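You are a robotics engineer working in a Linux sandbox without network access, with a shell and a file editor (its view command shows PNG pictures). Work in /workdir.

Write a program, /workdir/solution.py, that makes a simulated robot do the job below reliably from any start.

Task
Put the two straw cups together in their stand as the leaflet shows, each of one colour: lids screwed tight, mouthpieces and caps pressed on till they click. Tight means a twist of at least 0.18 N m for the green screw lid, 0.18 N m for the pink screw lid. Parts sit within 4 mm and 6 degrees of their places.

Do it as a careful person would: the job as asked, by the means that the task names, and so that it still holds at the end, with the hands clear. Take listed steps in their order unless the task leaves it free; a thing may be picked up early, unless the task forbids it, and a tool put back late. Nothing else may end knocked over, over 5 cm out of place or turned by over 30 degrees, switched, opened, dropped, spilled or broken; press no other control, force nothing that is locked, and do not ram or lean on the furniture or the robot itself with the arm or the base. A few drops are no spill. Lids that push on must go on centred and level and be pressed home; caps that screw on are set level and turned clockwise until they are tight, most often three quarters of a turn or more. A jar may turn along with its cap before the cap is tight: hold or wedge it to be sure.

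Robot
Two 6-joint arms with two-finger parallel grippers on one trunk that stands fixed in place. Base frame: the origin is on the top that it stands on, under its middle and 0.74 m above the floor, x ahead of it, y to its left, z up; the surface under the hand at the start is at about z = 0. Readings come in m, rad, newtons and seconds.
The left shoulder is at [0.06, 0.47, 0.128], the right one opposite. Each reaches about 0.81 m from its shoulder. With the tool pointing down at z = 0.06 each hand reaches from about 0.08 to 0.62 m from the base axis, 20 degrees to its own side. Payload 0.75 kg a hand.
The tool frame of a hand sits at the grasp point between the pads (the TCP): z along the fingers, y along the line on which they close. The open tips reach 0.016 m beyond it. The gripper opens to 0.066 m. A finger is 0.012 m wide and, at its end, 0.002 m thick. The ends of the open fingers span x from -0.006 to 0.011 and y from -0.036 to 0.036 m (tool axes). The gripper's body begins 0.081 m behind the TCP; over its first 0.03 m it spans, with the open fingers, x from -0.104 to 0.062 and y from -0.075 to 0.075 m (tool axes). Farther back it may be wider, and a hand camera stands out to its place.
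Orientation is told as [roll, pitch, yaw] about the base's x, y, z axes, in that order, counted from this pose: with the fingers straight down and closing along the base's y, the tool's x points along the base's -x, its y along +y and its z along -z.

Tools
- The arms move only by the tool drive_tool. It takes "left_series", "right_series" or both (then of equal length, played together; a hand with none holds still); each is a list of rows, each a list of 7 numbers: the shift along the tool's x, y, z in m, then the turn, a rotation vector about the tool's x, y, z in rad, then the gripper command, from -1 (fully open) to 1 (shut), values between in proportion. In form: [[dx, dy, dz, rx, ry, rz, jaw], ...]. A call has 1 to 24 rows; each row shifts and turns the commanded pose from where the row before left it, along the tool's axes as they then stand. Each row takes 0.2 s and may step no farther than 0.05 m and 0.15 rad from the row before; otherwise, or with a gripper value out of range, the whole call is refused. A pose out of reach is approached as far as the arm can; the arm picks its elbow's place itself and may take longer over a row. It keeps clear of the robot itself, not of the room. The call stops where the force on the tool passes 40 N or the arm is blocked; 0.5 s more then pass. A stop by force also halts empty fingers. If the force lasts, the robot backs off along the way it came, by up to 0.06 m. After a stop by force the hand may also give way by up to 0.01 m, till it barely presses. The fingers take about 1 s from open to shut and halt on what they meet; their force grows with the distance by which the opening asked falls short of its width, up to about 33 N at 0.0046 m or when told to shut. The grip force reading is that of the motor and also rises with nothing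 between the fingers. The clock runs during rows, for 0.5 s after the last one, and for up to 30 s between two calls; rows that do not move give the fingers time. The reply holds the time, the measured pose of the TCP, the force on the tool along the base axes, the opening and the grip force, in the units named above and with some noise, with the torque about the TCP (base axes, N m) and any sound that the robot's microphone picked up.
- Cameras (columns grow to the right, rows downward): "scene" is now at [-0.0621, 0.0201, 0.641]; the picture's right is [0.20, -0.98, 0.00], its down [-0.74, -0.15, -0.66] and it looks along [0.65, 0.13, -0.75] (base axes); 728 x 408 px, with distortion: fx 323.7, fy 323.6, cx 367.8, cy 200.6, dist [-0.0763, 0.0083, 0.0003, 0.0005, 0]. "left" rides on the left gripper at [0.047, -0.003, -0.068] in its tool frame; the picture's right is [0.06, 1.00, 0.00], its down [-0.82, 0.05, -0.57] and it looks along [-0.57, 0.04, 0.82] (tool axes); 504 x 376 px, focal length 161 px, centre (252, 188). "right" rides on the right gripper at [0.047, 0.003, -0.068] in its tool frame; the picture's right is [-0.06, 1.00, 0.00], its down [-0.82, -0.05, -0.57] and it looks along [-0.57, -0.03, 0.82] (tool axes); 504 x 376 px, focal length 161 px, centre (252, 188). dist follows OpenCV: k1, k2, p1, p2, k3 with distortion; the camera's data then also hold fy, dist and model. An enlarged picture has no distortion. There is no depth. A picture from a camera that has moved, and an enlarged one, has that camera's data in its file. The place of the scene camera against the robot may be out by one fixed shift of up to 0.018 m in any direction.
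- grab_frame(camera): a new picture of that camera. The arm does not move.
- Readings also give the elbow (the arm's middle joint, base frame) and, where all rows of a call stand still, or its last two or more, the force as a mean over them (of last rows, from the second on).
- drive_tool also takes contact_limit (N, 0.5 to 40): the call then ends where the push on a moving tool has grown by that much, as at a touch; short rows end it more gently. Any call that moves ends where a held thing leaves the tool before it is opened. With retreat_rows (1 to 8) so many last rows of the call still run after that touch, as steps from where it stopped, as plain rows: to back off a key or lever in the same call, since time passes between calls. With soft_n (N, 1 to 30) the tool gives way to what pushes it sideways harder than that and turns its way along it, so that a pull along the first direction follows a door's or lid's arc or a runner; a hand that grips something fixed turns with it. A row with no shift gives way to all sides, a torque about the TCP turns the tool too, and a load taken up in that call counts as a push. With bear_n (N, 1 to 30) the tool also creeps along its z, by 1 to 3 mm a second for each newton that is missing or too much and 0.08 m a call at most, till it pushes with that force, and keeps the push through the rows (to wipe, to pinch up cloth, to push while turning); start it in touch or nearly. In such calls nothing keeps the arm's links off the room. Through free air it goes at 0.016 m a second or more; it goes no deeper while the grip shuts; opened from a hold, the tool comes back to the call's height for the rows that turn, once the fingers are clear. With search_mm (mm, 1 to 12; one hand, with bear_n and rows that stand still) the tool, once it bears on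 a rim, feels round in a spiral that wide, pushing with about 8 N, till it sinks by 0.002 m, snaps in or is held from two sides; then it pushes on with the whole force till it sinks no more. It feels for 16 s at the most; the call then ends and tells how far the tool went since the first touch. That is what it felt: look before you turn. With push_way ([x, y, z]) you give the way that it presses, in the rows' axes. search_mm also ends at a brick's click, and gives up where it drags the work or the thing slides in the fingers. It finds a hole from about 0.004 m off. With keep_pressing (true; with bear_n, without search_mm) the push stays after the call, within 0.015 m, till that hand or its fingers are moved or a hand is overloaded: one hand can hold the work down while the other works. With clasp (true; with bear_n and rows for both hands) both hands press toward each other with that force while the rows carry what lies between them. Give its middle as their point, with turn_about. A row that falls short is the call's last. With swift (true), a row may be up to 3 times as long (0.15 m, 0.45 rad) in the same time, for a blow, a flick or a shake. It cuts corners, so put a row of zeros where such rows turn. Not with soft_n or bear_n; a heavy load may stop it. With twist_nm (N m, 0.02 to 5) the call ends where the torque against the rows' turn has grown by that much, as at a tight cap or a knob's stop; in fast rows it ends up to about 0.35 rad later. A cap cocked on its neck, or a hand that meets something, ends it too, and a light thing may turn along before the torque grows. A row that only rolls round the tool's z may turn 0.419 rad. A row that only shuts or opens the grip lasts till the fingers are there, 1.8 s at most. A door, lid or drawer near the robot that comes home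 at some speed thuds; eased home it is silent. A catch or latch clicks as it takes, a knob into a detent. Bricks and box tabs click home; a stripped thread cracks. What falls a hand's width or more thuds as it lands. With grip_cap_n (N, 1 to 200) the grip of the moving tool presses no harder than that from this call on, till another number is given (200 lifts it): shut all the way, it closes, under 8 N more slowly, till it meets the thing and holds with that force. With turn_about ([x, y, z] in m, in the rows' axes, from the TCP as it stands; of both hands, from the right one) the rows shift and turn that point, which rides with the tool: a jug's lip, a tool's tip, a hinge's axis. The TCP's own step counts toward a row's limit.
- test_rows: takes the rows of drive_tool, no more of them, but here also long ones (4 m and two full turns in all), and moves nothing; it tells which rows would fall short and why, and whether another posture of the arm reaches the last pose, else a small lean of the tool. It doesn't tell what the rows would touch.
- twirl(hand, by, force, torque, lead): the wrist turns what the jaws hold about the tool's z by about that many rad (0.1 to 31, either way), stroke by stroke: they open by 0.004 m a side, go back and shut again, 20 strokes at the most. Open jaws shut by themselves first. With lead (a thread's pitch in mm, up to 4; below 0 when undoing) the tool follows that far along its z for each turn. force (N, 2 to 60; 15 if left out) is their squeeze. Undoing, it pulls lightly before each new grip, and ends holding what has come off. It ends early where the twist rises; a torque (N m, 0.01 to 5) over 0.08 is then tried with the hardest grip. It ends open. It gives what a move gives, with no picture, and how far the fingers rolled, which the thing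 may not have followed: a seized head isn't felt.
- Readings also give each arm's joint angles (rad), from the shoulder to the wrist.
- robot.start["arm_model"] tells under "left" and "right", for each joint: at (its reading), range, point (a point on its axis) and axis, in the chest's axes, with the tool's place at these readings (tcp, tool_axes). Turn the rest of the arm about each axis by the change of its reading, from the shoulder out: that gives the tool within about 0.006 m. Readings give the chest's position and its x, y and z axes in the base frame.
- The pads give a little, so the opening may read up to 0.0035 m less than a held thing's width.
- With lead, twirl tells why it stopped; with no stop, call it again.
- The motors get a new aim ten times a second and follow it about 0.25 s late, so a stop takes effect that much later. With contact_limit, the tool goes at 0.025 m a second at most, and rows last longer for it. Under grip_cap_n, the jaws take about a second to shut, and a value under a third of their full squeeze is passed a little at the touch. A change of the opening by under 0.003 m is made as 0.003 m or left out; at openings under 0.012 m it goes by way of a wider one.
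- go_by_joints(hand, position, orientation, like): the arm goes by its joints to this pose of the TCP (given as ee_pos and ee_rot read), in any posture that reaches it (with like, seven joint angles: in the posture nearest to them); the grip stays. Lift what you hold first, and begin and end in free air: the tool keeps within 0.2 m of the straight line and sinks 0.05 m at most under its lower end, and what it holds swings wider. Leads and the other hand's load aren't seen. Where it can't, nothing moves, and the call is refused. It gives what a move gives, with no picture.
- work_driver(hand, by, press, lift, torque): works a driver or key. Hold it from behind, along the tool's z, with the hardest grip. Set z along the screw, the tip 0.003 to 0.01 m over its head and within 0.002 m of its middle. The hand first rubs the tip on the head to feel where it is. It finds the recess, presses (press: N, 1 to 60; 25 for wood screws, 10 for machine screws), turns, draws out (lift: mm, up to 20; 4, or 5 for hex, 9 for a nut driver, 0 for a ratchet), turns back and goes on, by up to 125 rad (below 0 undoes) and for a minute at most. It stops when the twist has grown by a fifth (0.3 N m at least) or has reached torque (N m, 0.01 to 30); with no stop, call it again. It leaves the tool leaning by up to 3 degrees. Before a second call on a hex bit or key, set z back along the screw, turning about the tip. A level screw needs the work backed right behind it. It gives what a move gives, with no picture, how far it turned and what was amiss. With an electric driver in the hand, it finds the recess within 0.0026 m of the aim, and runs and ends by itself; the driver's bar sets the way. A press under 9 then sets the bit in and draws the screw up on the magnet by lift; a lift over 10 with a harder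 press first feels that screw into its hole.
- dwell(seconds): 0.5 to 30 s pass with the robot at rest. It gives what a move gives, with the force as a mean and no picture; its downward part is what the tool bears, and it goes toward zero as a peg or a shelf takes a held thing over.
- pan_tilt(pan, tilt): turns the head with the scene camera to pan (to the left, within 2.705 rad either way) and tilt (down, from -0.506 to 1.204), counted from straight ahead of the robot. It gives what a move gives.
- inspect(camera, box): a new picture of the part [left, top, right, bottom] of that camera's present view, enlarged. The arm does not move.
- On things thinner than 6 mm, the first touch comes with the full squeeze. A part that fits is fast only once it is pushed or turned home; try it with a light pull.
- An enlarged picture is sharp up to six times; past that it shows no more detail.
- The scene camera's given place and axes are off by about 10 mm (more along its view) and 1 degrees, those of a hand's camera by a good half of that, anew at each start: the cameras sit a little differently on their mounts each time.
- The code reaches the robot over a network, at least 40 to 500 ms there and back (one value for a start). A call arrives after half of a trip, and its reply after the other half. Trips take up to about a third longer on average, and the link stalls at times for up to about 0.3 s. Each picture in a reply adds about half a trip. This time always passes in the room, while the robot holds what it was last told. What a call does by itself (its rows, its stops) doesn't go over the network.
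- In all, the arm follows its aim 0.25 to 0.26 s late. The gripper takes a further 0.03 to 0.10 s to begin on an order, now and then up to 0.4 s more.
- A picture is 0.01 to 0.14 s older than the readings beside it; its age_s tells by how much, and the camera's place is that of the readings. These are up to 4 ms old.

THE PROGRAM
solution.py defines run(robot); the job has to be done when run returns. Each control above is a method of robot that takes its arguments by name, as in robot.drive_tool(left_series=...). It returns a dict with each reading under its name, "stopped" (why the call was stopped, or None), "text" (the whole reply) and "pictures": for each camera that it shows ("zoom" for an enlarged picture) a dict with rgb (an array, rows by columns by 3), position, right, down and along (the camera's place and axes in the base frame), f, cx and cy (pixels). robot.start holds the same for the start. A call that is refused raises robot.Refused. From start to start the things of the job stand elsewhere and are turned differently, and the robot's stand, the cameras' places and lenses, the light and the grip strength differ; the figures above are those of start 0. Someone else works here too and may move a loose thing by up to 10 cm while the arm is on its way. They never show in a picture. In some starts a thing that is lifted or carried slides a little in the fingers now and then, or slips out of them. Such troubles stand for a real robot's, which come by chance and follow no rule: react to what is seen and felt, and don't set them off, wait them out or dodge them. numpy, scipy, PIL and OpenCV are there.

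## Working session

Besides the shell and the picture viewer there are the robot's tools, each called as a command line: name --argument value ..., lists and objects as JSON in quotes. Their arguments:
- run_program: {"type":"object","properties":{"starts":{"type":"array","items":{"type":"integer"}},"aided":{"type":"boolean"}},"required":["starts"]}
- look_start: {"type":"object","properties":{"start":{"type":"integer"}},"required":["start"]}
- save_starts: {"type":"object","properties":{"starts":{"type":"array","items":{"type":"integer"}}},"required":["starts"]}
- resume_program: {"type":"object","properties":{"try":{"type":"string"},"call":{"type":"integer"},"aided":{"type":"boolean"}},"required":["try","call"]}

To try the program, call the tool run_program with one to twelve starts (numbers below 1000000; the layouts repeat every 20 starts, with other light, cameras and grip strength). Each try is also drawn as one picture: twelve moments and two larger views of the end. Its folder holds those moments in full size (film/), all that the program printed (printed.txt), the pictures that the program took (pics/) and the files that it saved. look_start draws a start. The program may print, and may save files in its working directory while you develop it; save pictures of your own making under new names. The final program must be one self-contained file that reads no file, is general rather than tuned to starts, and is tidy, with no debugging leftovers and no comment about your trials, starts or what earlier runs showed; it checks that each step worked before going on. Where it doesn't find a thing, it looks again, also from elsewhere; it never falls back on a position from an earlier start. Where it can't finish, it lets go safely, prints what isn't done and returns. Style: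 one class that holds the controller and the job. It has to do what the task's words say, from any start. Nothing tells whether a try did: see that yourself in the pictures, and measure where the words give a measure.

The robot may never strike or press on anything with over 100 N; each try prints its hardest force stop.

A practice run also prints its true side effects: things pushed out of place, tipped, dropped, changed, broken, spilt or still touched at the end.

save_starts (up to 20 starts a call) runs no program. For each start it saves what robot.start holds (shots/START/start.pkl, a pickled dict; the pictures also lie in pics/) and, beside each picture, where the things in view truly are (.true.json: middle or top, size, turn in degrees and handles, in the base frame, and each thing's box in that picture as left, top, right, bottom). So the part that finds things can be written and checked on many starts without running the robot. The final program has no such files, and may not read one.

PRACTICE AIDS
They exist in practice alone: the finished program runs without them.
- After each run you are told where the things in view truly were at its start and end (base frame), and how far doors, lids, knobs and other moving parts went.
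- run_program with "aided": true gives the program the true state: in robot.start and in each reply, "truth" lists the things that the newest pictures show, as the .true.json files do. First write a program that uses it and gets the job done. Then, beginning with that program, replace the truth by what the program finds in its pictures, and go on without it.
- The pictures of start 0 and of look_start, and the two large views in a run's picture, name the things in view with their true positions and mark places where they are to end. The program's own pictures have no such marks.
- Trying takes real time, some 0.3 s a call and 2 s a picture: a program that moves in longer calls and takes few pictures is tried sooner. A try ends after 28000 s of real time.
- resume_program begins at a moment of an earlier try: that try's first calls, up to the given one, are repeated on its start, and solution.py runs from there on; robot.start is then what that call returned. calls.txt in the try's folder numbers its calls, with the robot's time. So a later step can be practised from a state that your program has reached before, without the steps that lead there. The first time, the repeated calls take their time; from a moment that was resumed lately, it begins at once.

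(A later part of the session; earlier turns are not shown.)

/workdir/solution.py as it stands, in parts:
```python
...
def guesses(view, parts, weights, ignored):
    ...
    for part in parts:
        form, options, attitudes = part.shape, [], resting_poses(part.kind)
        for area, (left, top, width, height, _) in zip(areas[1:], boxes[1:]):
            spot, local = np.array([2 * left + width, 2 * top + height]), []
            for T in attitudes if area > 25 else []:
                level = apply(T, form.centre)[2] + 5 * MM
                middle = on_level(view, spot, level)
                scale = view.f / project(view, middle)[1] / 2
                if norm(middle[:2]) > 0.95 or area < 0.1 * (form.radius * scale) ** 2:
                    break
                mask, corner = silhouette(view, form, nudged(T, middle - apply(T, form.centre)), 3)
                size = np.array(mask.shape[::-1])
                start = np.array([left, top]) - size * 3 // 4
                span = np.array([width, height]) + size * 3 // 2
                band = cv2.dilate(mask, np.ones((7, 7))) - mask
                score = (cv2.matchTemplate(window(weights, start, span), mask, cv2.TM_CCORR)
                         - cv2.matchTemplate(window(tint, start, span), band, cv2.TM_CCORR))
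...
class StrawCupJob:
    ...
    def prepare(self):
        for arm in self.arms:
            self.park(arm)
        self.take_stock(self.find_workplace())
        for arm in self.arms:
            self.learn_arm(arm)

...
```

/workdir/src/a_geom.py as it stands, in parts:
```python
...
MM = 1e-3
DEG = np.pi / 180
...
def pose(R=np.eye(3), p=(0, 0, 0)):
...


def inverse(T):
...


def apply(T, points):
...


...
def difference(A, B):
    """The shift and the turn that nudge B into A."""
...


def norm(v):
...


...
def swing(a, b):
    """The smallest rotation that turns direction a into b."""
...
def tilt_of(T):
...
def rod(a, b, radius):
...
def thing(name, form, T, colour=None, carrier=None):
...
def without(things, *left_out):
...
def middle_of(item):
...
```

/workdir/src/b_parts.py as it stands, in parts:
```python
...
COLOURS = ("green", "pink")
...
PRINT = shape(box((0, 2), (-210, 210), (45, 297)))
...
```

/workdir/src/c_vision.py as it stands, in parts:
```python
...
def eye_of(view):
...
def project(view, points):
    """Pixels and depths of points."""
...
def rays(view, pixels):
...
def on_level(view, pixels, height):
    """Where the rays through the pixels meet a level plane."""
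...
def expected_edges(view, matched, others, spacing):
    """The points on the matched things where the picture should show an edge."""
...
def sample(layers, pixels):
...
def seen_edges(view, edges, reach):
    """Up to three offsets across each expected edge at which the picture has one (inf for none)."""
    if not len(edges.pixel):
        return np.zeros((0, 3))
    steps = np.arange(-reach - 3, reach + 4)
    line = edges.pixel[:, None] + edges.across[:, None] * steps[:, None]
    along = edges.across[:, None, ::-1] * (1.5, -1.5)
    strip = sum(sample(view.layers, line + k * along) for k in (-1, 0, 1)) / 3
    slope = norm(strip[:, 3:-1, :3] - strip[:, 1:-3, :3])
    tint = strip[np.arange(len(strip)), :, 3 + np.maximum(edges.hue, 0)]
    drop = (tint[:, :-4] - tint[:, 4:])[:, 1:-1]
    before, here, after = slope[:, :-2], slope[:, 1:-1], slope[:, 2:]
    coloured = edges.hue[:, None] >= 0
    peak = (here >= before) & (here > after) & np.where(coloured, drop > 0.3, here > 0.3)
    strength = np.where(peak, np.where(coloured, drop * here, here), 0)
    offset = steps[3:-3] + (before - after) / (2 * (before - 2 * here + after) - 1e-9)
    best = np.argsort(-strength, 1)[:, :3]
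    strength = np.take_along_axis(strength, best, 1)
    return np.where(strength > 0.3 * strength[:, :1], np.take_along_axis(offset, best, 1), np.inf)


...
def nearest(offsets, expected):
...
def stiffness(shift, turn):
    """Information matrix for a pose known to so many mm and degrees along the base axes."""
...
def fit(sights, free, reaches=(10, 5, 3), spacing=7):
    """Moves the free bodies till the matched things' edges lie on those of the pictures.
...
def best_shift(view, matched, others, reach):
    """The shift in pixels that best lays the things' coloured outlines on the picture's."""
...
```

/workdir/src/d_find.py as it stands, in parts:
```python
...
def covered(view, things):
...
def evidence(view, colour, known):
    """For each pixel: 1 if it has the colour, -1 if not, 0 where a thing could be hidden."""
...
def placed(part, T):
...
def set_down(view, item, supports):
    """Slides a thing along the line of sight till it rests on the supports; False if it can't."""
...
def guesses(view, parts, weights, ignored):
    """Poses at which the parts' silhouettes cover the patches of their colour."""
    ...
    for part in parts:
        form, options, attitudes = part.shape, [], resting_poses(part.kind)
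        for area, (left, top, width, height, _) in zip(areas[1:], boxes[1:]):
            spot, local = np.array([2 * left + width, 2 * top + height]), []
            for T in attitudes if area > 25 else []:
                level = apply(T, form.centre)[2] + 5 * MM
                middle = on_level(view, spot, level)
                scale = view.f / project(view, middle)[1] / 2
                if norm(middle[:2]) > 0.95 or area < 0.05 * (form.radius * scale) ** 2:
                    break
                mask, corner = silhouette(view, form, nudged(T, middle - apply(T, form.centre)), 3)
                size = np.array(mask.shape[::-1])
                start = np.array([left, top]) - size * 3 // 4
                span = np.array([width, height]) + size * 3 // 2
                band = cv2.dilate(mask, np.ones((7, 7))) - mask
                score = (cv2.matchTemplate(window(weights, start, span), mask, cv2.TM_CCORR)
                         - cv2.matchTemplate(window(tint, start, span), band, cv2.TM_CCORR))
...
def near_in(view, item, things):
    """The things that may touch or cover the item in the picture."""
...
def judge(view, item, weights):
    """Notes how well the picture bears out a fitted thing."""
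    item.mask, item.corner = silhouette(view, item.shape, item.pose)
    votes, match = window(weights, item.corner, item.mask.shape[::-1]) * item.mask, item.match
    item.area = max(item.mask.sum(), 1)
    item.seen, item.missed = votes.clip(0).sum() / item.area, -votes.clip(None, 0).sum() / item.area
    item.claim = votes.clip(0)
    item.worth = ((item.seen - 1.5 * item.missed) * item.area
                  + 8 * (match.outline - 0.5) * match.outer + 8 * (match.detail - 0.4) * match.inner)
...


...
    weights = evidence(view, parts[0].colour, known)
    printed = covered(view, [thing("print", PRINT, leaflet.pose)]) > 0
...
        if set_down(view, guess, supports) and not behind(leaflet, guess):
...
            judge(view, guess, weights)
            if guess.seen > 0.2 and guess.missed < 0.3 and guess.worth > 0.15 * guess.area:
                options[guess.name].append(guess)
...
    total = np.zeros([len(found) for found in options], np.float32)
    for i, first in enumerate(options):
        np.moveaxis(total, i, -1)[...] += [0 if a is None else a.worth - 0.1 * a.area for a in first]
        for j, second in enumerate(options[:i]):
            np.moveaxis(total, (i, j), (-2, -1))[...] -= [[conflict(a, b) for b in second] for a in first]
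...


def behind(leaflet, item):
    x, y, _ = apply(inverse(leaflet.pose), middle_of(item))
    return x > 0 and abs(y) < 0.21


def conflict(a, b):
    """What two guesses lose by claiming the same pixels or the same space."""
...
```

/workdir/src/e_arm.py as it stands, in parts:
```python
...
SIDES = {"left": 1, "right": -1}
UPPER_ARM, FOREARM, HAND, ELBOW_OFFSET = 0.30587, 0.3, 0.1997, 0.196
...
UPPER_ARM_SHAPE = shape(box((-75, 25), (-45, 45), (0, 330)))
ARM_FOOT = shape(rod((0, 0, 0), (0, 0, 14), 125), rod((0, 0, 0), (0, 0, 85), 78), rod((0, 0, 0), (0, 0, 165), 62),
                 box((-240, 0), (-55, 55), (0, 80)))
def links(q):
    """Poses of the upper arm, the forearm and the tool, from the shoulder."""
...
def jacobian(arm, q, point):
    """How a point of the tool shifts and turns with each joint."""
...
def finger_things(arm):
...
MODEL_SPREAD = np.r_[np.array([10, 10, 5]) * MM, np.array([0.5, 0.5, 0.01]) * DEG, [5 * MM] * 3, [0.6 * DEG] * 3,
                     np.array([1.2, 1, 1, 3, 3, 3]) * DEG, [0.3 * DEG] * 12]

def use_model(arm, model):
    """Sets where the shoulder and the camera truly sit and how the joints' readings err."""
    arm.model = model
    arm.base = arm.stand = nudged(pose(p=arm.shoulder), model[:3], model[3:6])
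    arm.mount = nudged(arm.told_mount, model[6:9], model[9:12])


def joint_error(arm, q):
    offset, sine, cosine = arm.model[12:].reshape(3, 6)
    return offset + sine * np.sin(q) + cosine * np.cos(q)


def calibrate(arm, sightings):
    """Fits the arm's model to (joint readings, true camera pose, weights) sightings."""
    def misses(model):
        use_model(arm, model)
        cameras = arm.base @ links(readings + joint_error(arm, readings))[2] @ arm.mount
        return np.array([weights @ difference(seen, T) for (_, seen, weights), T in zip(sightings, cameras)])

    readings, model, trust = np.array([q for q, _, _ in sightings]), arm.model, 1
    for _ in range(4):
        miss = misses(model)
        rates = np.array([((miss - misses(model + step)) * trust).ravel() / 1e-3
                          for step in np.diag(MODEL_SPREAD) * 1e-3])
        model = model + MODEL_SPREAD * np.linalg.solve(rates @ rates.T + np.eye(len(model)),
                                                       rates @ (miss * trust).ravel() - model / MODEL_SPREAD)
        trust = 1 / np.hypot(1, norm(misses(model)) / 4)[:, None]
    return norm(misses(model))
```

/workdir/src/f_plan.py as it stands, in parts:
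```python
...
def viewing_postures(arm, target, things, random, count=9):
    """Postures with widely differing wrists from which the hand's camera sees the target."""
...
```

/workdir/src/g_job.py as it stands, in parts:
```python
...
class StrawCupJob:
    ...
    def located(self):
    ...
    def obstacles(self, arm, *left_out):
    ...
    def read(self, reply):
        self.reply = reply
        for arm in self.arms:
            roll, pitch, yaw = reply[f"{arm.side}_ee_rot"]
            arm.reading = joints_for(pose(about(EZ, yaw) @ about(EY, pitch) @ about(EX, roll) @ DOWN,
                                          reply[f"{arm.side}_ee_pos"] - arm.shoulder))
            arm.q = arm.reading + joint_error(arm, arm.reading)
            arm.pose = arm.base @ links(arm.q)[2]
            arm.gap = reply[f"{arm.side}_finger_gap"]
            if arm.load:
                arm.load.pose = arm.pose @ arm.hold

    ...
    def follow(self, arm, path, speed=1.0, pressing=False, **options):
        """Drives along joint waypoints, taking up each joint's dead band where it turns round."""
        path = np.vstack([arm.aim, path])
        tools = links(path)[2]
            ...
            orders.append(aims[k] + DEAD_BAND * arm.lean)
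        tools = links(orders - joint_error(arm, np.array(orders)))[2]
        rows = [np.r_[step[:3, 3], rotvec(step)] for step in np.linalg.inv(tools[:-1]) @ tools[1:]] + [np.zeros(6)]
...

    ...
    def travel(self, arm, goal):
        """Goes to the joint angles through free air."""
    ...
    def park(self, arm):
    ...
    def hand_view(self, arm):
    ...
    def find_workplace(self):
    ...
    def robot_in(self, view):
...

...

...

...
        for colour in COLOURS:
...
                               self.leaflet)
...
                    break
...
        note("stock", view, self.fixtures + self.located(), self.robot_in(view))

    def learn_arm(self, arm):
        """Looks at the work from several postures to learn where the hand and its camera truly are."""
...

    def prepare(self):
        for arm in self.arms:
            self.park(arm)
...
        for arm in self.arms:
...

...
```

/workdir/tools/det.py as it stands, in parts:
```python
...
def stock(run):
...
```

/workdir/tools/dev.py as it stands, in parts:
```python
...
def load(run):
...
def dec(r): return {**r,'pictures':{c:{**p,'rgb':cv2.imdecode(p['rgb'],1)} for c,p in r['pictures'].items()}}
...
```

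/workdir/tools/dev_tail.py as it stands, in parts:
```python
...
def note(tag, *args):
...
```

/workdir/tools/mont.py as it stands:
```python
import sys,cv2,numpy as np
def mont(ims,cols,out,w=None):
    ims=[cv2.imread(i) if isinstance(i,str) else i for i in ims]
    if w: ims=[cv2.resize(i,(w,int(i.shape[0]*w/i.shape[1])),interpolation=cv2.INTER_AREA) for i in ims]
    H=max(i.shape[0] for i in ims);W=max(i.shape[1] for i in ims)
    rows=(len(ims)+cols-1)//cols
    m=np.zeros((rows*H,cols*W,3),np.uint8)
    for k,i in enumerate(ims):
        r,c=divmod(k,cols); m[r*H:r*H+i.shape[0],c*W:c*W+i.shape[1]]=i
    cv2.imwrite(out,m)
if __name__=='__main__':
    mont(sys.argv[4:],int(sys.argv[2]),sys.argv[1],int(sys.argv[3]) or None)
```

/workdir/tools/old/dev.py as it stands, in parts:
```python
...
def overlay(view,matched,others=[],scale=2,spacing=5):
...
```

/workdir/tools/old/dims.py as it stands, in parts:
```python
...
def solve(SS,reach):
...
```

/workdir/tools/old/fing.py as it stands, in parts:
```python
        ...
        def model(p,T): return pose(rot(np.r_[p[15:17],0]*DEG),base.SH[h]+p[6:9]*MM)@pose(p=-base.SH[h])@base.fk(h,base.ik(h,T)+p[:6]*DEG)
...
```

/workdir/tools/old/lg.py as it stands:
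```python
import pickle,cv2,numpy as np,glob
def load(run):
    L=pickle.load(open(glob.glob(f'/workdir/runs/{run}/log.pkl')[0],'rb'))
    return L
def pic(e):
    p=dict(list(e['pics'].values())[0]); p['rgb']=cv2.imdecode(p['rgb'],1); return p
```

View /workdir/pics/a.png

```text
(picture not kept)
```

```bash
cd /workdir; python3 - <<'E'
s=open('src/d_find.py').read()
s=s.replace("area < 0.1 * (form.radius * scale) ** 2","area < 0.05 * (form.radius * scale) ** 2")
s=s.replace('''+ 8 * (match.detail - 0.4) * match.inner)
''','''+ 8 * (match.detail - 0.4) * match.inner)
    item.sure = (item.seen > 0.55 and item.missed < 0.1 and match.outline > 0.78 and match.count > 15
                 and (match.detail - 0.5) * match.inner > -3)
''')
i=s.index('def locate('); j=s.index('def behind(')
s=s[:i]+'''def locate(view, parts, known, supports, leaflet):
    """Placed copies of parts of one colour that together explain the picture best."""
    weights = evidence(view, parts[0].colour, known)
    printed = covered(view, [thing("print", PRINT, leaflet.pose)]) > 0
    options = {part.name: [] for part in parts}
    before = [placed(part, part.pose) for part in parts if part.pose is not None]
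    for guess in before + guesses(view, parts, weights, printed):
        sight = (view, [guess], near_in(view, guess, known))
        fit([sight], [(guess, stiffness(6, (5, 5, 12)))], (9, 6, 4), 5)
        if set_down(view, guess, supports) and not behind(leaflet, guess):
            fit([sight], [(guess, stiffness(1.5, (2, 2, 4)))], (4, 3), 5)
            judge(view, guess, weights)
            if guess.seen > 0.2 and guess.missed < 0.3 and guess.worth > 0.15 * guess.area:
                options[guess.name].append(guess)
    options = [[None] + sorted(found, key=lambda g: -g.worth / g.area)[:8] for found in options.values()]
    total = np.zeros([len(found) for found in options], np.float32)
    for i, first in enumerate(options):
        np.moveaxis(total, i, -1)[...] += [0 if a is None else a.worth - 0.1 * a.area for a in first]
        for j, second in enumerate(options[:i]):
            np.moveaxis(total, (i, j), (-2, -1))[...] -= [[conflict(a, b) for b in second] for a in first]
    return [found[k] for found, k in zip(options, np.unravel_index(total.argmax(), total.shape)) if k]


'''+s[j:]
open('src/d_find.py','w').write(s)
s=open('src/g_job.py').read()
i=s.index('    def take_stock('); j=s.index('    def learn_arm(')
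s=s[:i]+'''    def scenery(self, view, *left_out):
        return without(self.fixtures + self.located() + self.robot_in(view), *left_out)

    def still_there(self, view, part):
        """Whether the picture shows the part in its place, or can't show it; forgets a wrong place."""
        if part.pose is None:
            return False
        guess, known = placed(part, part.pose), self.scenery(view, part)
        known = near_in(view, guess, known)
        fit([(view, [guess], known)], [(guess, stiffness((2, 2, 0.7), (1, 1, 5)))], (6, 3), 5)
        judge(view, guess, evidence(view, part.colour, known))
        if guess.sure:
            part.pose = guess.pose
        elif guess.missed > max(0.15, 0.5 * guess.seen):
            part.pose = None
        return guess.sure or guess.seen + guess.missed < 0.3 and part.pose is not None

    def take_stock(self, view, parts):
        """Finds loose parts in a picture, the plainest first."""
        supports = [self.table] + self.fixtures + self.frame + [part for part in self.parts if part.done]
        for colour in COLOURS:
            sought = {part.name: part for part in parts if part.colour == colour and not self.still_there(view, part)}
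            while sought:
                found = locate(view, list(sought.values()), self.scenery(view, *sought.values()), supports,
                               self.leaflet)
                if not found:
                    break
                for guess in [g for g in found if g.sure] or [max(found, key=lambda g: g.worth / g.area)]:
                    sought.pop(guess.name).pose = guess.pose
                    note("found", guess.name, middle_of(guess) / MM, tilt_of(guess.pose) / DEG, guess.sure, guess.seen, guess.missed, guess.match.outline)
        note("stock", view, self.fixtures + self.located(), self.robot_in(view))

'''+s[j:]
s=s.replace("self.take_stock(self.find_workplace())","self.take_stock(self.find_workplace(), self.parts)")
open('src/g_job.py','w').write(s)
E
cd tools; sed -i 's/j.take_stock(v)/j.take_stock(v,j.parts)/' det.py t2.py; python3 det.py '007*' | grep -v True
```

```text
[8 o0] found green valve straw [189.09 192.01  21.34] 80.66 False 0.94 0.01 0.78
[8 o0] found green mouthpiece [185.83 -48.37  17.14] 90.45 False 0.92 0.01 0.71
[8 o0] found green screw lid [ 93.41 321.55  27.18] 1.24 False 0.97 0.00 0.70
[8 o0] found green cup [320.46 408.23  53.43] 0.69 False 0.95 0.01 0.70
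[8 o0] found pink valve straw [ 450.78 -152.99   22.15] 85.27 False 0.57 0.02 0.77
[8 o0] found pink mouthpiece [ 281.76 -145.6    17.33] 99.66 False 0.84 0.07 0.48
007_start0 9.5 ['green screw lid 15mm 1/0', 'pink mouthpiece 0mm 100/90']
007_start1 5.4 []
[8 o2] found green valve straw [212.87 290.06  30.33] 71.78 False 0.87 0.03 0.70
[8 o2] found green mouthpiece [216.36  30.23  18.34] 87.71 False 0.92 0.01 0.71
[8 o2] found green cup [ 84.78 152.76  28.03] 88.73 False 0.99 0.00 0.66
[8 o2] found pink valve straw [ 402.52 -102.62   28.25] 78.96 False 0.55 0.01 0.78
007_start2 8.8 []
[8 o3] found green cup [315.67 346.45  53.58] 0.40 False 0.96 0.01 0.75
[8 o3] found green mouthpiece [519.67 144.15   9.18] 87.28 False 0.88 0.06 0.67
[8 o3] found pink valve straw [466.13  42.84  27.23] 77.74 False 0.91 0.03 0.77
[8 o3] found pink mouthpiece [203.6  254.46   8.2 ] 94.27 False 0.88 0.03 0.75
007_start3 6.6 []
[8 o4] found green cup [128.67  86.25  44.97] 0.82 False 0.96 0.01 0.61
[8 o4] found green mouthpiece [ 471.96 -129.9    18.28] 87.08 False 0.81 0.06 0.73
[8 o4] found green dust cap [530.25 316.45  23.25] 101.04 False 0.76 0.02 0.74
[8 o4] found pink mouthpiece [259.12  26.9   18.11] 89.10 False 0.95 0.01 0.70
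[8 o4] found pink cup [461.16 -40.78  55.24] 0.73 False 0.97 0.00 0.74
007_start4 5.8 ['green handle ring 6mm 6/5', 'green dust cap 6mm 101/102']
[8 o5] found green cup [256.72  -3.72  53.47] 0.24 False 0.95 0.02 0.65
[8 o5] found pink mouthpiece [178.35 -68.82   8.63] 90.88 False 0.90 0.02 0.68
007_start5 4.9 []
[8 o6] found green cup [267.93  -6.49  53.92] 0.16 False 0.94 0.03 0.68
[8 o6] found pink valve straw [503.31  -3.98  22.28] 79.60 False 0.94 0.01 0.82
[8 o6] found pink mouthpiece [466.19  39.96  17.62] 88.16 False 0.81 0.02 0.71
007_start6 5.7 ['green mouthpiece 4mm 82/90']
[8 o7] found green cup [454.31 110.45  54.76] 1.04 False 0.94 0.00 0.68
007_start7 5.3 []
[8 o8] found green cup [126.02 142.98  45.32] 0.33 False 0.98 0.00 0.74
[8 o8] found green mouthpiece [ 327.48 -130.88   22.38] 77.60 False 0.86 0.05 0.76
[8 o8] found pink mouthpiece [ 222.22 -183.02   16.63] 93.98 False 0.92 0.02 0.64
007_start8 5.7 ['green mouthpiece 7mm 78/90']
[8 o9] found green cup [279.68 106.05  53.95] 0.27 False 0.94 0.02 0.70
[8 o9] found green valve straw [476.42 -97.8   28.16] 78.06 False 0.85 0.05 0.72
[8 o9] found pink valve straw [ 349.72 -175.84   27.31] 73.98 False 0.97 0.00 0.76
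[8 o9] found pink mouthpiece [ 534.67 -180.45    8.47] 90.78 False 0.60 0.01 0.64
007_start9 6.4 []
```

```bash
cd /workdir; sed -i 's/supports = \[self.table\] + self.fixtures + self.frame + /supports = [self.table] + self.fixtures + /' src/g_job.py; cd tools; cat > t3.py <<'E'
from det import *
import dev
dev.note=lambda *a:0
ims=[]; acc={}
for run in ['007_start%d'%i for i in(4,5,6,7,9)]:
    j,v,truth,off=stock(run); j.take_stock(v,j.parts)
    for p in j.located()+j.fixtures:
        e=expected_edges(v,[p],j.scenery(v,p),5); r=nearest(seen_edges(v,e,4),np.zeros(len(e.pixel)))
        acc.setdefault((p.name,p.colour),[]).append(r[e.border])
    if len(ims)<4:
      for p in j.parts[:2]:
        c=project(v,middle_of(p))[0]; im=overlay(v,[p],j.scenery(v,p),4); ims.append(im[int(c[1]*4-260):int(c[1]*4+260),int(c[0]*4-200):int(c[0]*4+200)])
for k,r in acc.items():
    r=np.concatenate(r); f=np.isfinite(r); print(k,'fin %.2f'%f.mean(),np.percentile(r[f],[10,50,90]))
mont(ims,4,'/workdir/pics/a.png')
j,v,truth,off=stock('007_start8'); print((on_level(v,[(352,505),(310,432),(215,425),(315,605),(1268,560),(1322,487),(1430,490),(1300,660)],.012)-off)/MM)
E
python3 t3.py
```

```text
('green cup', 'green') fin 0.78 [-1.72 -0.27  0.38]
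('pink cup', 'pink') fin 0.93 [-0.89  0.04  0.55]
('green handle ring', 'green') fin 0.97 [-0.71 -0.1   0.46]
('pink handle ring', 'pink') fin 0.93 [-0.35 -0.01  0.52]
('green valve straw', 'green') fin 0.93 [-0.67 -0.05  0.31]
('pink valve straw', 'pink') fin 0.92 [-0.64 -0.12  0.37]
('green screw lid', 'green') fin 0.90 [-0.3  -0.08  0.89]
('pink screw lid', 'pink') fin 0.82 [-0.13  0.05  0.29]
('green mouthpiece', 'green') fin 0.89 [-0.17  0.17  0.62]
('pink mouthpiece', 'pink') fin 0.83 [-1.03 -0.09  0.38]
('green dust cap', 'green') fin 0.98 [-1.1  -0.09  0.3 ]
('pink dust cap', 'pink') fin 0.98 [-0.38  0.01  0.29]
('board', 'wood') fin 1.00 [-0.92 -0.54  0.25]
('plate', 'white') fin 1.00 [-2.74  0.1   0.48]
('socket', 'green') fin 0.99 [-0.53 -0.23  0.02]
('ring post', 'wood') fin 1.00 [-0.03  0.24  0.61]
('straw post', 'wood') fin 1.00 [-0.35  0.13  0.55]/workdir/tools/t3.py:14: RuntimeWarning: Mean of empty slice.
  r=np.concatenate(r); f=np.isfinite(r); print(k,'fin %.2f'%f.mean(),np.percentile(r[f],[10,50,90]))
numpy/_core/_methods.py:144: RuntimeWarning: invalid value encountered in scalar divide
  ret = ret.dtype.type(ret / rcount)
Traceback (most recent call last):
  File "/workdir/tools/t3.py", line 14, in <module>
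    r=np.concatenate(r); f=np.isfinite(r); print(k,'fin %.2f'%f.mean(),np.percentile(r[f],[10,50,90]))
                                                                       ~~~~~~~~~~~~~^^^^^^^^^^^^^^^^^
IndexError: index -1 is out of bounds for axis 0 with size 0
```

View /workdir/pics/a.png

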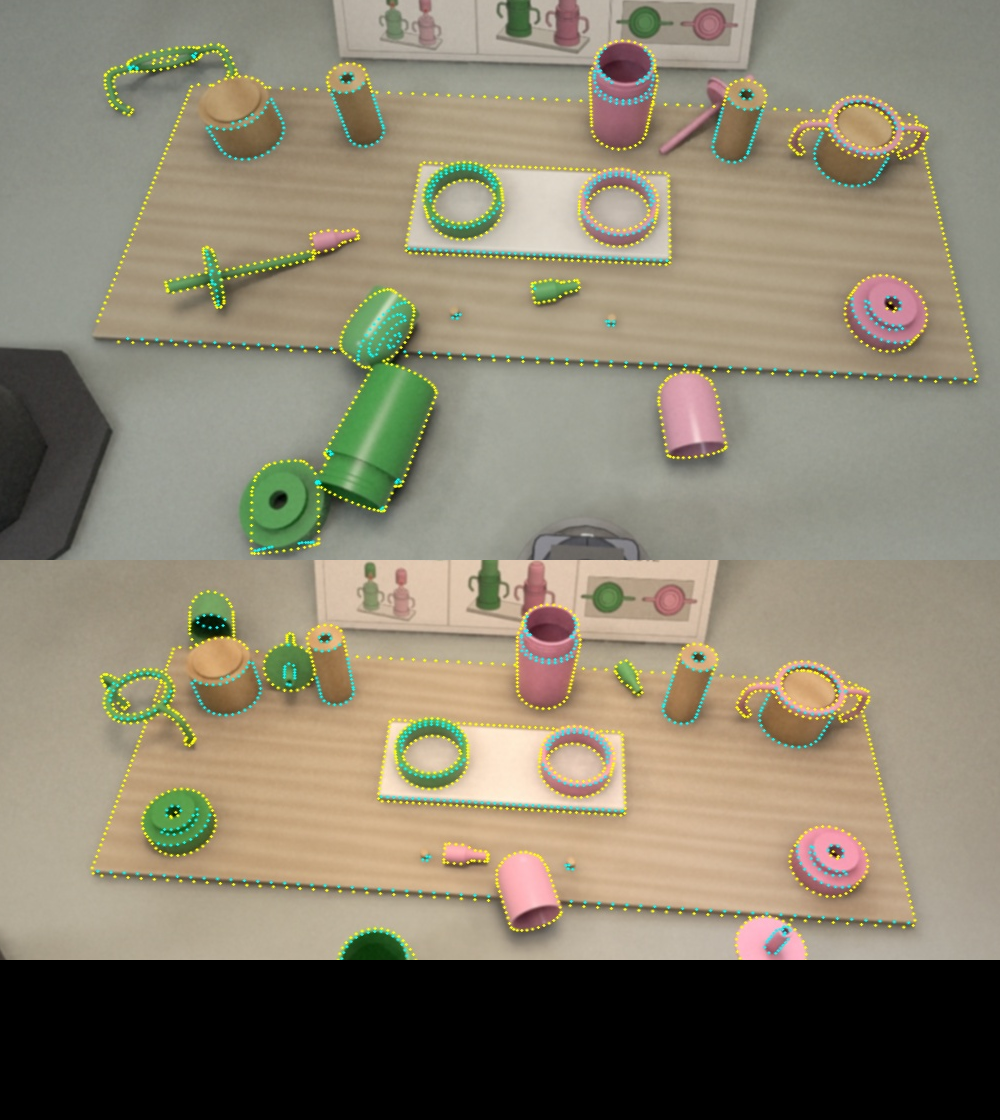

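```bash
cd /workdir/tools; cat > t3.py <<'E'
from det import *
import dev
dev.note=lambda *a:0
ims=[];ims2=[]
for run,names in [('007_start4',['green cup','pink cup']),('007_start5',['green cup','pink mouthpiece']),('007_start0',['pink mouthpiece','green screw lid'])]:
    j,v,truth,off=stock(run); j.take_stock(v,j.parts)
    for p in j.parts:
      if p.name in names:
        c=project(v,middle_of(p))[0].astype(int); e=expected_edges(v,[p],j.scenery(v,p),5); r=nearest(seen_edges(v,e,4),np.zeros(len(e.pixel)))
        o=c-(45,60); L=v.layers[o[1]:o[1]+120,o[0]:o[0]+90]
        for out,im in((ims,(L[...,2::-1]**2-4)),(ims2,L[...,[4,3,4]]*255)):
            im=cv2.resize(im.clip(0,255).astype(np.uint8),None,fx=3,fy=3,interpolation=cv2.INTER_CUBIC)
            for q,x,b in zip(e.pixel,r,e.border):
                if b: cv2.circle(im,tuple(np.round((q-o+.5)*3-.5).astype(int)),1,(0,255,255) if abs(x)<1.3 else (255,0,0) if abs(x)<9 else (0,0,255),-1)
            out.append(im)
mont(ims+ims2,6,'/workdir/pics/a.png')
j,v,truth,off=stock('007_start8'); print(((on_level(v,[(352,505),(310,432),(215,425),(315,605),(1268,560),(1322,487),(1430,490),(1300,660)],.012)-off)/MM)[:,:2].round().tolist())
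E
python3 t3.py
```

```text
[[101.0, 365.0], [162.0, 424.0], [165.0, 508.0], [24.0, 366.0], [93.0, -362.0], [155.0, -423.0], [157.0, -511.0], [22.0, -364.0]]
```

View /workdir/pics/a.png

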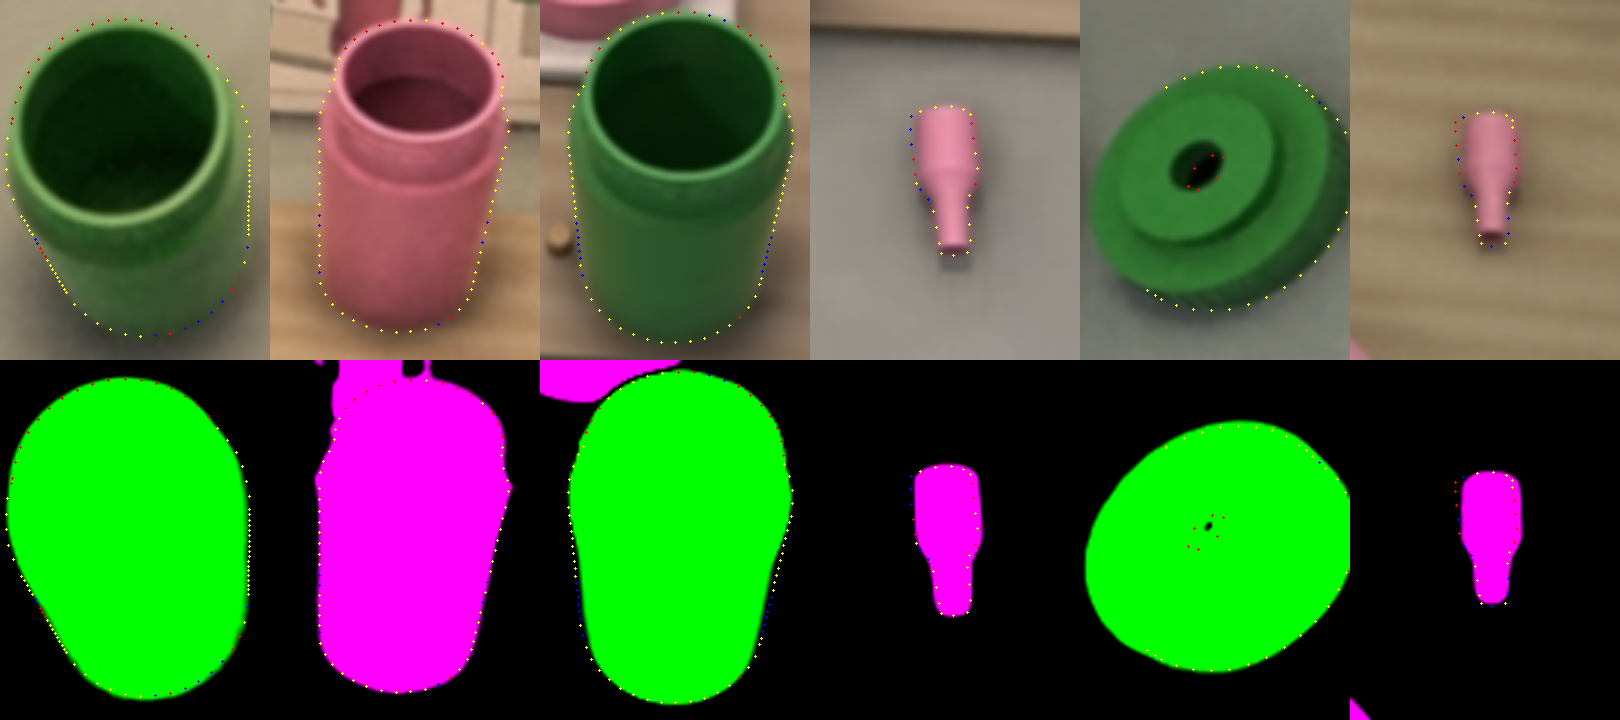

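```bash
cd /workdir; python3 - <<'E'
s=open('src/e_arm.py').read()
s=s.replace("rod((0, 0, 0), (0, 0, 14), 125)","rod((0, 0, 0), (0, 0, 14), 110)")
open('src/e_arm.py','w').write(s)
E
cd tools; cat > t4.py <<'E'
from det import *
import dev
dev.note=lambda *a:0
S=[]
def chroma(rgb):
    l=np.log(cv2.blur(rgb.astype(np.float32),(5,5))[::4,::4].reshape(-1,3)+10); l=l[l[:,1]>np.log(60)]; return np.c_[l[:,0]-l[:,1],l[:,2]-l[:,1]]
for i in range(10):
    j,v,truth,off=stock(f'007_start{i}'); j.take_stock(v,j.parts); S.append((j,v,truth,off))
    out=[np.median(chroma(v.layers[...,:3]**2-4),0)]
    for h in SIDES:
        c=np.vstack([chroma(dec(e[2])['pictures'][h]['rgb']) for e in j.robot.L if h in e[2]['pictures']]); out.append(np.median(c,0))
        out.append(np.median(chroma(j.robot.start['pictures'][h]['rgb']),0))
    print(i,*out,'mag',np.array(out)@(.85,.52)); j.robot=None
def variant(k,lum,thr,wide):
  def seen_edges(view, edges, reach):
    if not len(edges.pixel): return np.zeros((0, 3))
    steps = np.arange(-reach - 3, reach + 4)
    line = edges.pixel[:, None] + edges.across[:, None] * steps[:, None]
    along = edges.across[:, None, ::-1] * (1.5, -1.5)
    strip = sum(sample(view.layers, line + k * along) for k in (-1, 0, 1)) / 3
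    coloured = edges.hue[:, None] >= 0
    rgb=strip[...,:3]; L=rgb.mean(-1,keepdims=True); ch=(rgb@(.85,-1.37,.52))[...,None]*((10/L) if wide else 1)*k
    f=np.concatenate([rgb*np.where(coloured,lum,1)[...,None],ch*coloured[...,None]],-1)
    slope = norm(f[:, 3:-1] - f[:, 1:-3])
    tint = strip[np.arange(len(strip)), :, 3 + np.maximum(edges.hue, 0)]
    drop = (tint[:, :-4] - tint[:, 4:])[:, 1:-1]
    before, here, after = slope[:, :-2], slope[:, 1:-1], slope[:, 2:]
    peak = (here >= before) & (here > after) & np.where(coloured, drop > thr, here > 0.3)
    strength = np.where(peak, np.where(coloured, drop * here, here), 0)
    offset = steps[3:-3] + (before - after) / (2 * (before - 2 * here + after) - 1e-9)
    best = np.argsort(-strength, 1)[:, :3]
    strength = np.take_along_axis(strength, best, 1)
    return np.where(strength > 0.3 * strength[:, :1], np.take_along_axis(offset, best, 1), np.inf)
  return seen_edges
for par in[(0,1,.3,0),(1,1,.3,0),(2,1,.3,0),(4,1,.2,0),(1,1,.3,1),(2,1,.3,1),(2,1,.15,1),(4,1,.2,1)]:
    dev.seen_edges=variant(*par); M=[];T=[];R=[];P=[]
    for j,v,truth,off in S:
        for p in j.located():
            g=placed(p,p.pose); k=near_in(v,g,j.scenery(v,p)); fit([(v,[g],k)],[(g,stiffness((3,3,.5),8))],(6,4,3),5); M.append(g.match.outline); T.append(tilt_of(g.pose)/DEG-truth[p.name]['tilt'])
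            e=expected_edges(v,[g],k,5); R.append(nearest(dev.seen_edges(v,e,4),np.zeros(len(e.pixel)))[e.border].clip(-9,9))
    print(par,np.percentile(M,[3,10,50]),'tilt',np.percentile(np.abs(T),[50,80,95]),np.percentile(np.concatenate(R),[10,25,50,75,90]))
E
python3 t4.py
```

```text
0 [-0.01 -0.09] [ 0.04 -0.1 ] [ 0.02 -0.09] [ 0.07 -0.13] [ 0.06 -0.1 ] mag [-0.06 -0.02 -0.03 -0.01  0.  ]
1 [-0.01 -0.07] [ 0.03 -0.06] [ 0.07 -0.07] [ 0.04 -0.07] [ 0.08 -0.08] mag [-0.04 -0.01  0.02 -0.    0.03]
2 [-0.02 -0.09] [ 0.05 -0.09] [ 0.07 -0.11] [-0.01 -0.08] [ 0.04 -0.08] mag [-0.06 -0.01  0.   -0.05 -0.01]
3 [-0.   -0.09] [ 0.02 -0.11] [ 0.03 -0.11] [ 0.04 -0.13] [ 0.09 -0.15] mag [-0.05 -0.04 -0.03 -0.03  0.  ]
4 [ 0.07 -0.14] [ 0.07 -0.11] [ 0.12 -0.13] [ 0.07 -0.11] [ 0.12 -0.12] mag [-0.02  0.    0.04  0.    0.04]
5 [ 0.03 -0.06] [ 0.06 -0.1 ] [ 0.07 -0.1 ] [ 0.07 -0.11] [ 0.13 -0.12] mag [-0.01  0.    0.01  0.    0.05]
6 [ 0.03 -0.09] [ 0.07 -0.09] [ 0.08 -0.1 ] [ 0.05 -0.07] [ 0.05 -0.08] mag [-0.02  0.01  0.02  0.01  0.01]
7 [-0.04 -0.04] [ 0.01 -0.06] [ 0.02 -0.07] [-0.02 -0.05] [ 0.01 -0.06] mag [-0.06 -0.02 -0.02 -0.04 -0.02]
8 [ 0.03 -0.1 ] [ 0.05 -0.13] [ 0.09 -0.14] [ 0.08 -0.12] [ 0.09 -0.13] mag [-0.03 -0.02  0.01  0.    0.01]
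9 [ 0.04 -0.08] [ 0.07 -0.1 ] [ 0.12 -0.12] [ 0.07 -0.11] [ 0.08 -0.11] mag [-0.01  0.01  0.03  0.    0.01]
(0, 1, 0.3, 0) [0.66 0.71 0.87] tilt [0.64 2.26 5.54] [-0.64 -0.21  0.01  0.25  1.76]
(1, 1, 0.3, 0) [0.68 0.74 0.89] tilt [0.52 2.26 4.59] [-0.63 -0.25 -0.03  0.16  0.82]
(2, 1, 0.3, 0) [0.77 0.84 0.93] tilt [0.58 2.08 5.54] [-0.61 -0.29 -0.08  0.11  0.39]
(4, 1, 0.2, 0) [0.84 0.87 0.97] tilt [0.66 2.48 8.29] [-0.68 -0.33 -0.11  0.09  0.31]
(1, 1, 0.3, 1) [0.68 0.73 0.9 ] tilt [0.62 2.45 5.78] [-0.68 -0.28 -0.04  0.16  0.71]
(2, 1, 0.3, 1) [0.68 0.78 0.93] tilt [0.73 2.37 6.33] [-0.74 -0.34 -0.08  0.15  0.53]
(2, 1, 0.15, 1) [0.7  0.82 0.94] tilt [0.71 2.28 6.33] [-0.78 -0.36 -0.09  0.13  0.43]
(4, 1, 0.2, 1) [0.68 0.81 0.92] tilt [0.88 2.82 7.59] [-0.86 -0.4  -0.06  0.23  0.63]
```

```bash
cd /workdir; python3 - <<'E'
s=open('src/c_vision.py').read()
s=s.replace('''    slope = norm(strip[:, 3:-1, :3] - strip[:, 1:-3, :3])
''','''    coloured = edges.hue[:, None] >= 0
    change = strip[:, 3:-1, :3] - strip[:, 1:-3, :3]
    slope = np.hypot(norm(change), 3 * coloured * (change @ (0.85, -1.37, 0.52)))
''')
s=s.replace('''    coloured = edges.hue[:, None] >= 0
    peak = (here >= before) & (here > after) & np.where(coloured, drop > 0.3,''','''    peak = (here >= before) & (here > after) & np.where(coloured, drop > 0.2,''')
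open('src/c_vision.py','w').write(s)
s=open('src/g_job.py').read()
i=s.index('    def learn_arm('); j=s.index('    def prepare(')
s=s[:i]+'''    def sighting(self, arm, reach):
        """Joint readings, the hand camera's true pose and its weights, or None if the picture is unclear."""
        view, marks = self.hand_view(arm), self.fixtures + self.located()
        shift = best_shift(view, marks, finger_things(arm), reach)
        spot, eye = project(view, self.board.pose[:3, 3])[0].clip(80, 300), pose(p=eye_of(view)[:3, 3])
        arm.pose = eye @ pose(swing(rays(view, spot + shift), rays(view, spot))) @ inverse(eye) @ arm.pose
        doubt = fit([(view, marks, self.robot_in(view))], [(arm, stiffness(20, 4))], (16, 12, 8, 5, 3), 8)
        if sum(m.match.count for m in marks) <= 0.5 * sum(m.match.outer + m.match.inner for m in marks):
            return None
        return arm.reading, eye_of(view), np.linalg.inv(np.linalg.cholesky(doubt + np.linalg.inv(stiffness(0.5, 0.12))))

    def learn_arm(self, arm):
        """Looks at the work from several postures to learn where the hand and its camera truly are."""
        sightings = []
        for q in viewing_postures(arm, self.board.pose[:3, 3], self.obstacles(arm), self.random):
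            self.travel(arm, q)
            sighting = self.sighting(arm, 36 if len(sightings) < 3 else 15)
            if sighting:
                sightings.append(sighting)
                calibrate(arm, sightings)
            self.read(self.reply)
            arm.aim = arm.q
        note("model", arm.model[:18] / np.r_[[MM] * 3, [DEG] * 3, [MM] * 3, [DEG] * 9], calibrate(arm, sightings))
        self.park(arm)
        if len(sightings) < 4:
            raise RuntimeError(f"the {arm.side} hand's camera doesn't show the work")

'''+s[j:]
open('src/g_job.py','w').write(s)
E
cd tools; cat > t5.py <<'E'
from det import *
import dev
dev.note=lambda *a:0
D=[]
for i in range(10):
    j,v,truth,off=stock(f'007_start{i}'); j.take_stock(v,j.parts); R=j.robot
    for a in j.arms:
        S=[]
        for k,e in enumerate(R.L):
            if e[0]=='grab_frame' and e[1]['camera']==a.side:
                j.read(R.L[k-1][2]); R.i=k-1; s=j.sighting(a,36)
                if s: S.append(s); r=calibrate(a,S)
        D.append((a,S))
pickle.dump(D,open('sight.pkl','wb'))
E
python3 t5.py; cat > t6.py <<'E'
from dev import *
D=pickle.load(open('sight.pkl','rb')); data=[]
for a,S in D:
    rows=[]; m=a.model.copy()
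    for qr,seen,W in S:
        q=qr+joint_error(a,qr); up,fo,T=[a.base@x for x in links(q)]; C=T@a.mount; J=jacobian(a,q,a.mount[:3,3])*DEG; R=T[:3,:3]; w=T[:3,3]-R[:,2]*HAND; s=a.base[:3,3]; e=fo[:3,3]
        turn=lambda ax,p: np.r_[np.cross(ax,C[:3,3]-p),ax]*DEG; sh=lambda ax: np.r_[ax,0,0,0]*MM
        ax=(J[3:]/DEG).T; pt=np.array([s,s,e,w,w,w]); g=np.zeros(6)
        for mm,c,n in((.79,s*.32+e*.68,2),(.74,e*.37+w*.63,3),(.72,apply(T,[-.006,0,-.1]),6)): g[:n]+=np.sum(np.cross(c-pt,[0,0,-9.81*mm])*ax,1)[:n]
        F=dict(base=np.array([sh(x) for x in np.eye(3)]+[turn(x,s) for x in np.eye(3)]+[sh(x) for x in R.T]+[turn(x,C[:3,3]) for x in R.T]).T,off=J,sincos=np.c_[J*np.sin(qr),J*np.cos(qr)])
        y=difference(seen,C)+np.hstack(list(F.values()))@(m/np.r_[U,U,[DEG]*18])
        F['base']=F['base']*MODEL_SPREAD[:12]/np.r_[U,U]; F['off']=J*[1.2,1,1,3,3,3]
        F.update(wristbend=np.array([turn(x,w) for x in R.T[:2]]).T,comp=J*g*[0,.2,.3,2,2,2],play=J*np.tanh(g/.03)*[0,0,0,1,1,1],play23=J*np.tanh(g/.1)*[0,1,1,0,0,0],gain=J*qr,
              sin2=np.c_[J*np.sin(2*q),J*np.cos(2*q)],sin3=np.c_[J*np.sin(3*q),J*np.cos(3*q)],links=np.array([sh(up[:3,2]),sh(ax[3]),sh(ax[1]),sh(ax[4])]).T*4,
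              dirn=J*(np.sign(qr-rows[-1][3]) if rows else 0),
              skew=np.array([turn(up[:3,2],e),turn(np.cross(ax[0],ax[1]),s),turn(np.cross(ax[2],ax[3]),e),turn(np.cross(ax[3],ax[4]),w),turn(np.cross(ax[4],ax[5]),w)]).T)
        for k in range(6): F[f'sc{k+1}']=F['sincos'][:,[k,k+6]]; F[f'noise{k+1}']=np.outer(J[:,k],np.eye(len(S))[len(rows)]); F[f'play{k+1}']=J[:,[k]]*np.tanh(g[k]/.03)
        rows.append((y,F,W,qr))
    data.append((np.concatenate([W@y for y,F,W,_ in rows]),{k:np.vstack([W@F[k] for y,F,W,_ in rows]) for k in rows[0][1]}))
def nll(sc):
    t=0
    for y,F in data:
        K=np.eye(len(y))+sum(s*s*F[k]@F[k].T for k,s in sc.items()); t+=(y@np.linalg.solve(K,y)+np.linalg.slogdet(K)[1])/2
    return t/len(data)
sc=dict(base=1,off=1); print(nll(sc),nll({**sc,'sincos':.3}))
for it in range(5):
    c=sorted(min((nll({**sc,k:s}),k,s) for s in(.05,.1,.2,.4,.8,1.6)) for k in data[0][1]); print([(k,s,round(float(v),1)) for v,k,s in c[:5]]); sc[c[0][1]]=c[0][2]
E
python3 t6.py
```

```text
75.22509766734268 82.36839333947441
[('off', 0.4, 74.3), ('base', 0.8, 74.5), ('links', 0.1, 75.0), ('sc2', 0.05, 75.1), ('comp', 0.05, 75.1)]
[('base', 0.8, 73.6), ('links', 0.1, 74.1), ('sc2', 0.05, 74.1), ('comp', 0.05, 74.3), ('off', 0.4, 74.3)]
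[('links', 0.1, 73.4), ('sc2', 0.05, 73.5), ('comp', 0.05, 73.6), ('base', 0.8, 73.6), ('off', 0.4, 73.6)]
[('base', 0.8, 73.4), ('links', 0.1, 73.4), ('off', 0.4, 73.4), ('wristbend', 0.05, 73.4), ('play3', 0.05, 73.4)]
[('base', 0.8, 73.4), ('links', 0.1, 73.4), ('off', 0.4, 73.4), ('wristbend', 0.05, 73.4), ('play3', 0.05, 73.4)]
```

```bash
cd /workdir; python3 - <<'E'
s=open('src/e_arm.py').read()
s=s.replace('''np.array([1.2, 1, 1, 3, 3, 3]) * DEG, [0.3 * DEG] * 12]''','''np.array([0.8, 0.5, 0.5, 2.5, 2.5, 2.5]) * DEG]''')
i=s.index('def joint_error'); j=s.index('def calibrate')
s=s[:i]+s[j:]
s=s.replace("    arm.model = model\n","    arm.model, arm.offsets = model, model[12:]\n").replace("joint_error(arm, readings)","arm.offsets")
open('src/e_arm.py','w').write(s)
s=open('src/g_job.py').read()
s=s.replace("joint_error(arm, arm.reading)","arm.offsets").replace("joint_error(arm, np.array(orders))","arm.offsets")
open('src/g_job.py','w').write(s)
E
cd tools; python3 t5.py; python3 - <<'E'
from dev import *
D=pickle.load(open('sight.pkl','rb')); A=[];B=[]
for a,S in D:
    r=calibrate(a,S); m=a.model.copy()
    e=[];mm=[]
    for k,(q,seen,W) in enumerate(S):
        calibrate(a,S[:k]+S[k+1:]); e.append(difference(seen@inverse(a.mount),a.base@links(q+a.offsets)[2])/U); mm.append(a.model[6:9]/MM)
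    A+=e; print(len(S),r.round(0),(m[12:]/DEG).round(1),np.std(mm,0).round(2)*3)
print(np.sqrt(np.mean(np.square(A),0)))
E
```

```text
9 [3. 1. 2. 2. 3. 1. 6. 3. 1.] [ 0.1 -0.2 -0.1  0.  -1.9  0.9] [0.42 0.57 1.08]
9 [2. 3. 1. 1. 1. 1. 1. 2. 2.] [ 1.2 -0.  -0.2 -3.  -1.   2.3] [0.42 0.3  0.6 ]
9 [2. 1. 1. 2. 1. 2. 1. 2. 2.] [-1.2  0.6 -0.5  3.3 -0.9  1.2] [0.33 0.24 0.72]
9 [2. 3. 2. 1. 2. 2. 1. 2. 2.] [-0.  -0.7  0.4 -0.6 -0.7 -2.5] [0.45 0.3  0.75]
9 [1. 4. 1. 2. 1. 2. 2. 1. 3.] [ 0.9 -0.2 -0.3 -1.6  1.5  1.3] [0.39 0.24 0.57]
9 [2. 2. 2. 2. 2. 2. 1. 2. 2.] [ 0.7 -0.6 -0.  -0.5  1.8 -1.8] [0.15 0.36 0.57]
9 [2. 3. 2. 2. 2. 1. 1. 3. 2.] [-0.8  0.2  0.1  1.3 -2.1 -1.9] [0.33 0.3  0.6 ]
9 [1. 6. 2. 1. 1. 2. 1. 1. 1.] [-0.4  0.2 -0.2 -0.   0.7 -2.9] [0.33 0.24 0.72]
9 [2. 2. 2. 3. 2. 2. 1. 1. 2.] [-1.7  0.1  0.1  1.3 -1.7  2. ] [0.18 0.27 0.81]
9 [2. 3. 4. 2. 1. 0. 2. 2. 2.] [-1.2 -0.4  0.1  0.5  1.4 -2.5] [0.48 0.33 0.42]
9 [3. 2. 2. 3. 2. 1. 4. 1. 2.] [-0.6  0.1  0.1  1.9 -0.8  0.5] [0.36 0.51 0.72]
9 [1. 2. 2. 2. 2. 1. 3. 1. 2.] [ 0.1 -0.4  0.2 -0.7 -1.1 -0.8] [0.39 0.27 0.51]
9 [2. 5. 2. 1. 2. 3. 4. 1. 4.] [-0.1 -0.1 -0.1 -0.7  0.2 -0.7] [0.51 0.45 0.87]
9 [3. 2. 2. 2. 1. 2. 3. 1. 1.] [-0.2 -0.1  0.2 -0.3 -1.4 -0.7] [0.21 0.3  0.81]
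9 [1. 1. 2. 2. 2. 0. 3. 2. 4.] [ 1.7 -0.1 -0.  -5.7  0.2 -2.3] [0.21 0.45 0.84]
9 [3. 2. 0. 1. 2. 1. 1. 2. 1.] [-1.1  0.2  0.1  3.7 -1.5 -2.5] [0.24 0.27 0.21]
9 [1. 5. 2. 1. 2. 1. 2. 1. 2.] [-0.   0.2 -0.2 -2.  -1.8 -0.1] [0.39 0.36 0.75]
9 [2. 7. 3. 2. 1. 2. 2. 2. 1.] [ 0.  -0.1 -0.3 -1.8  0.1  1.3] [0.36 0.3  0.63]
9 [3. 1. 1. 1. 1. 1. 4. 1. 1.] [ 0.5  0.2  0.2 -2.2 -2.4  3.6] [0.27 0.18 0.42]
9 [1. 1. 2. 3. 1. 2. 1. 1. 1.] [-0.5  0.1  0.1  0.9 -0.6 -0.7] [0.27 0.24 0.18]
[0.77 0.74 0.98 0.15 0.19 0.11]
```

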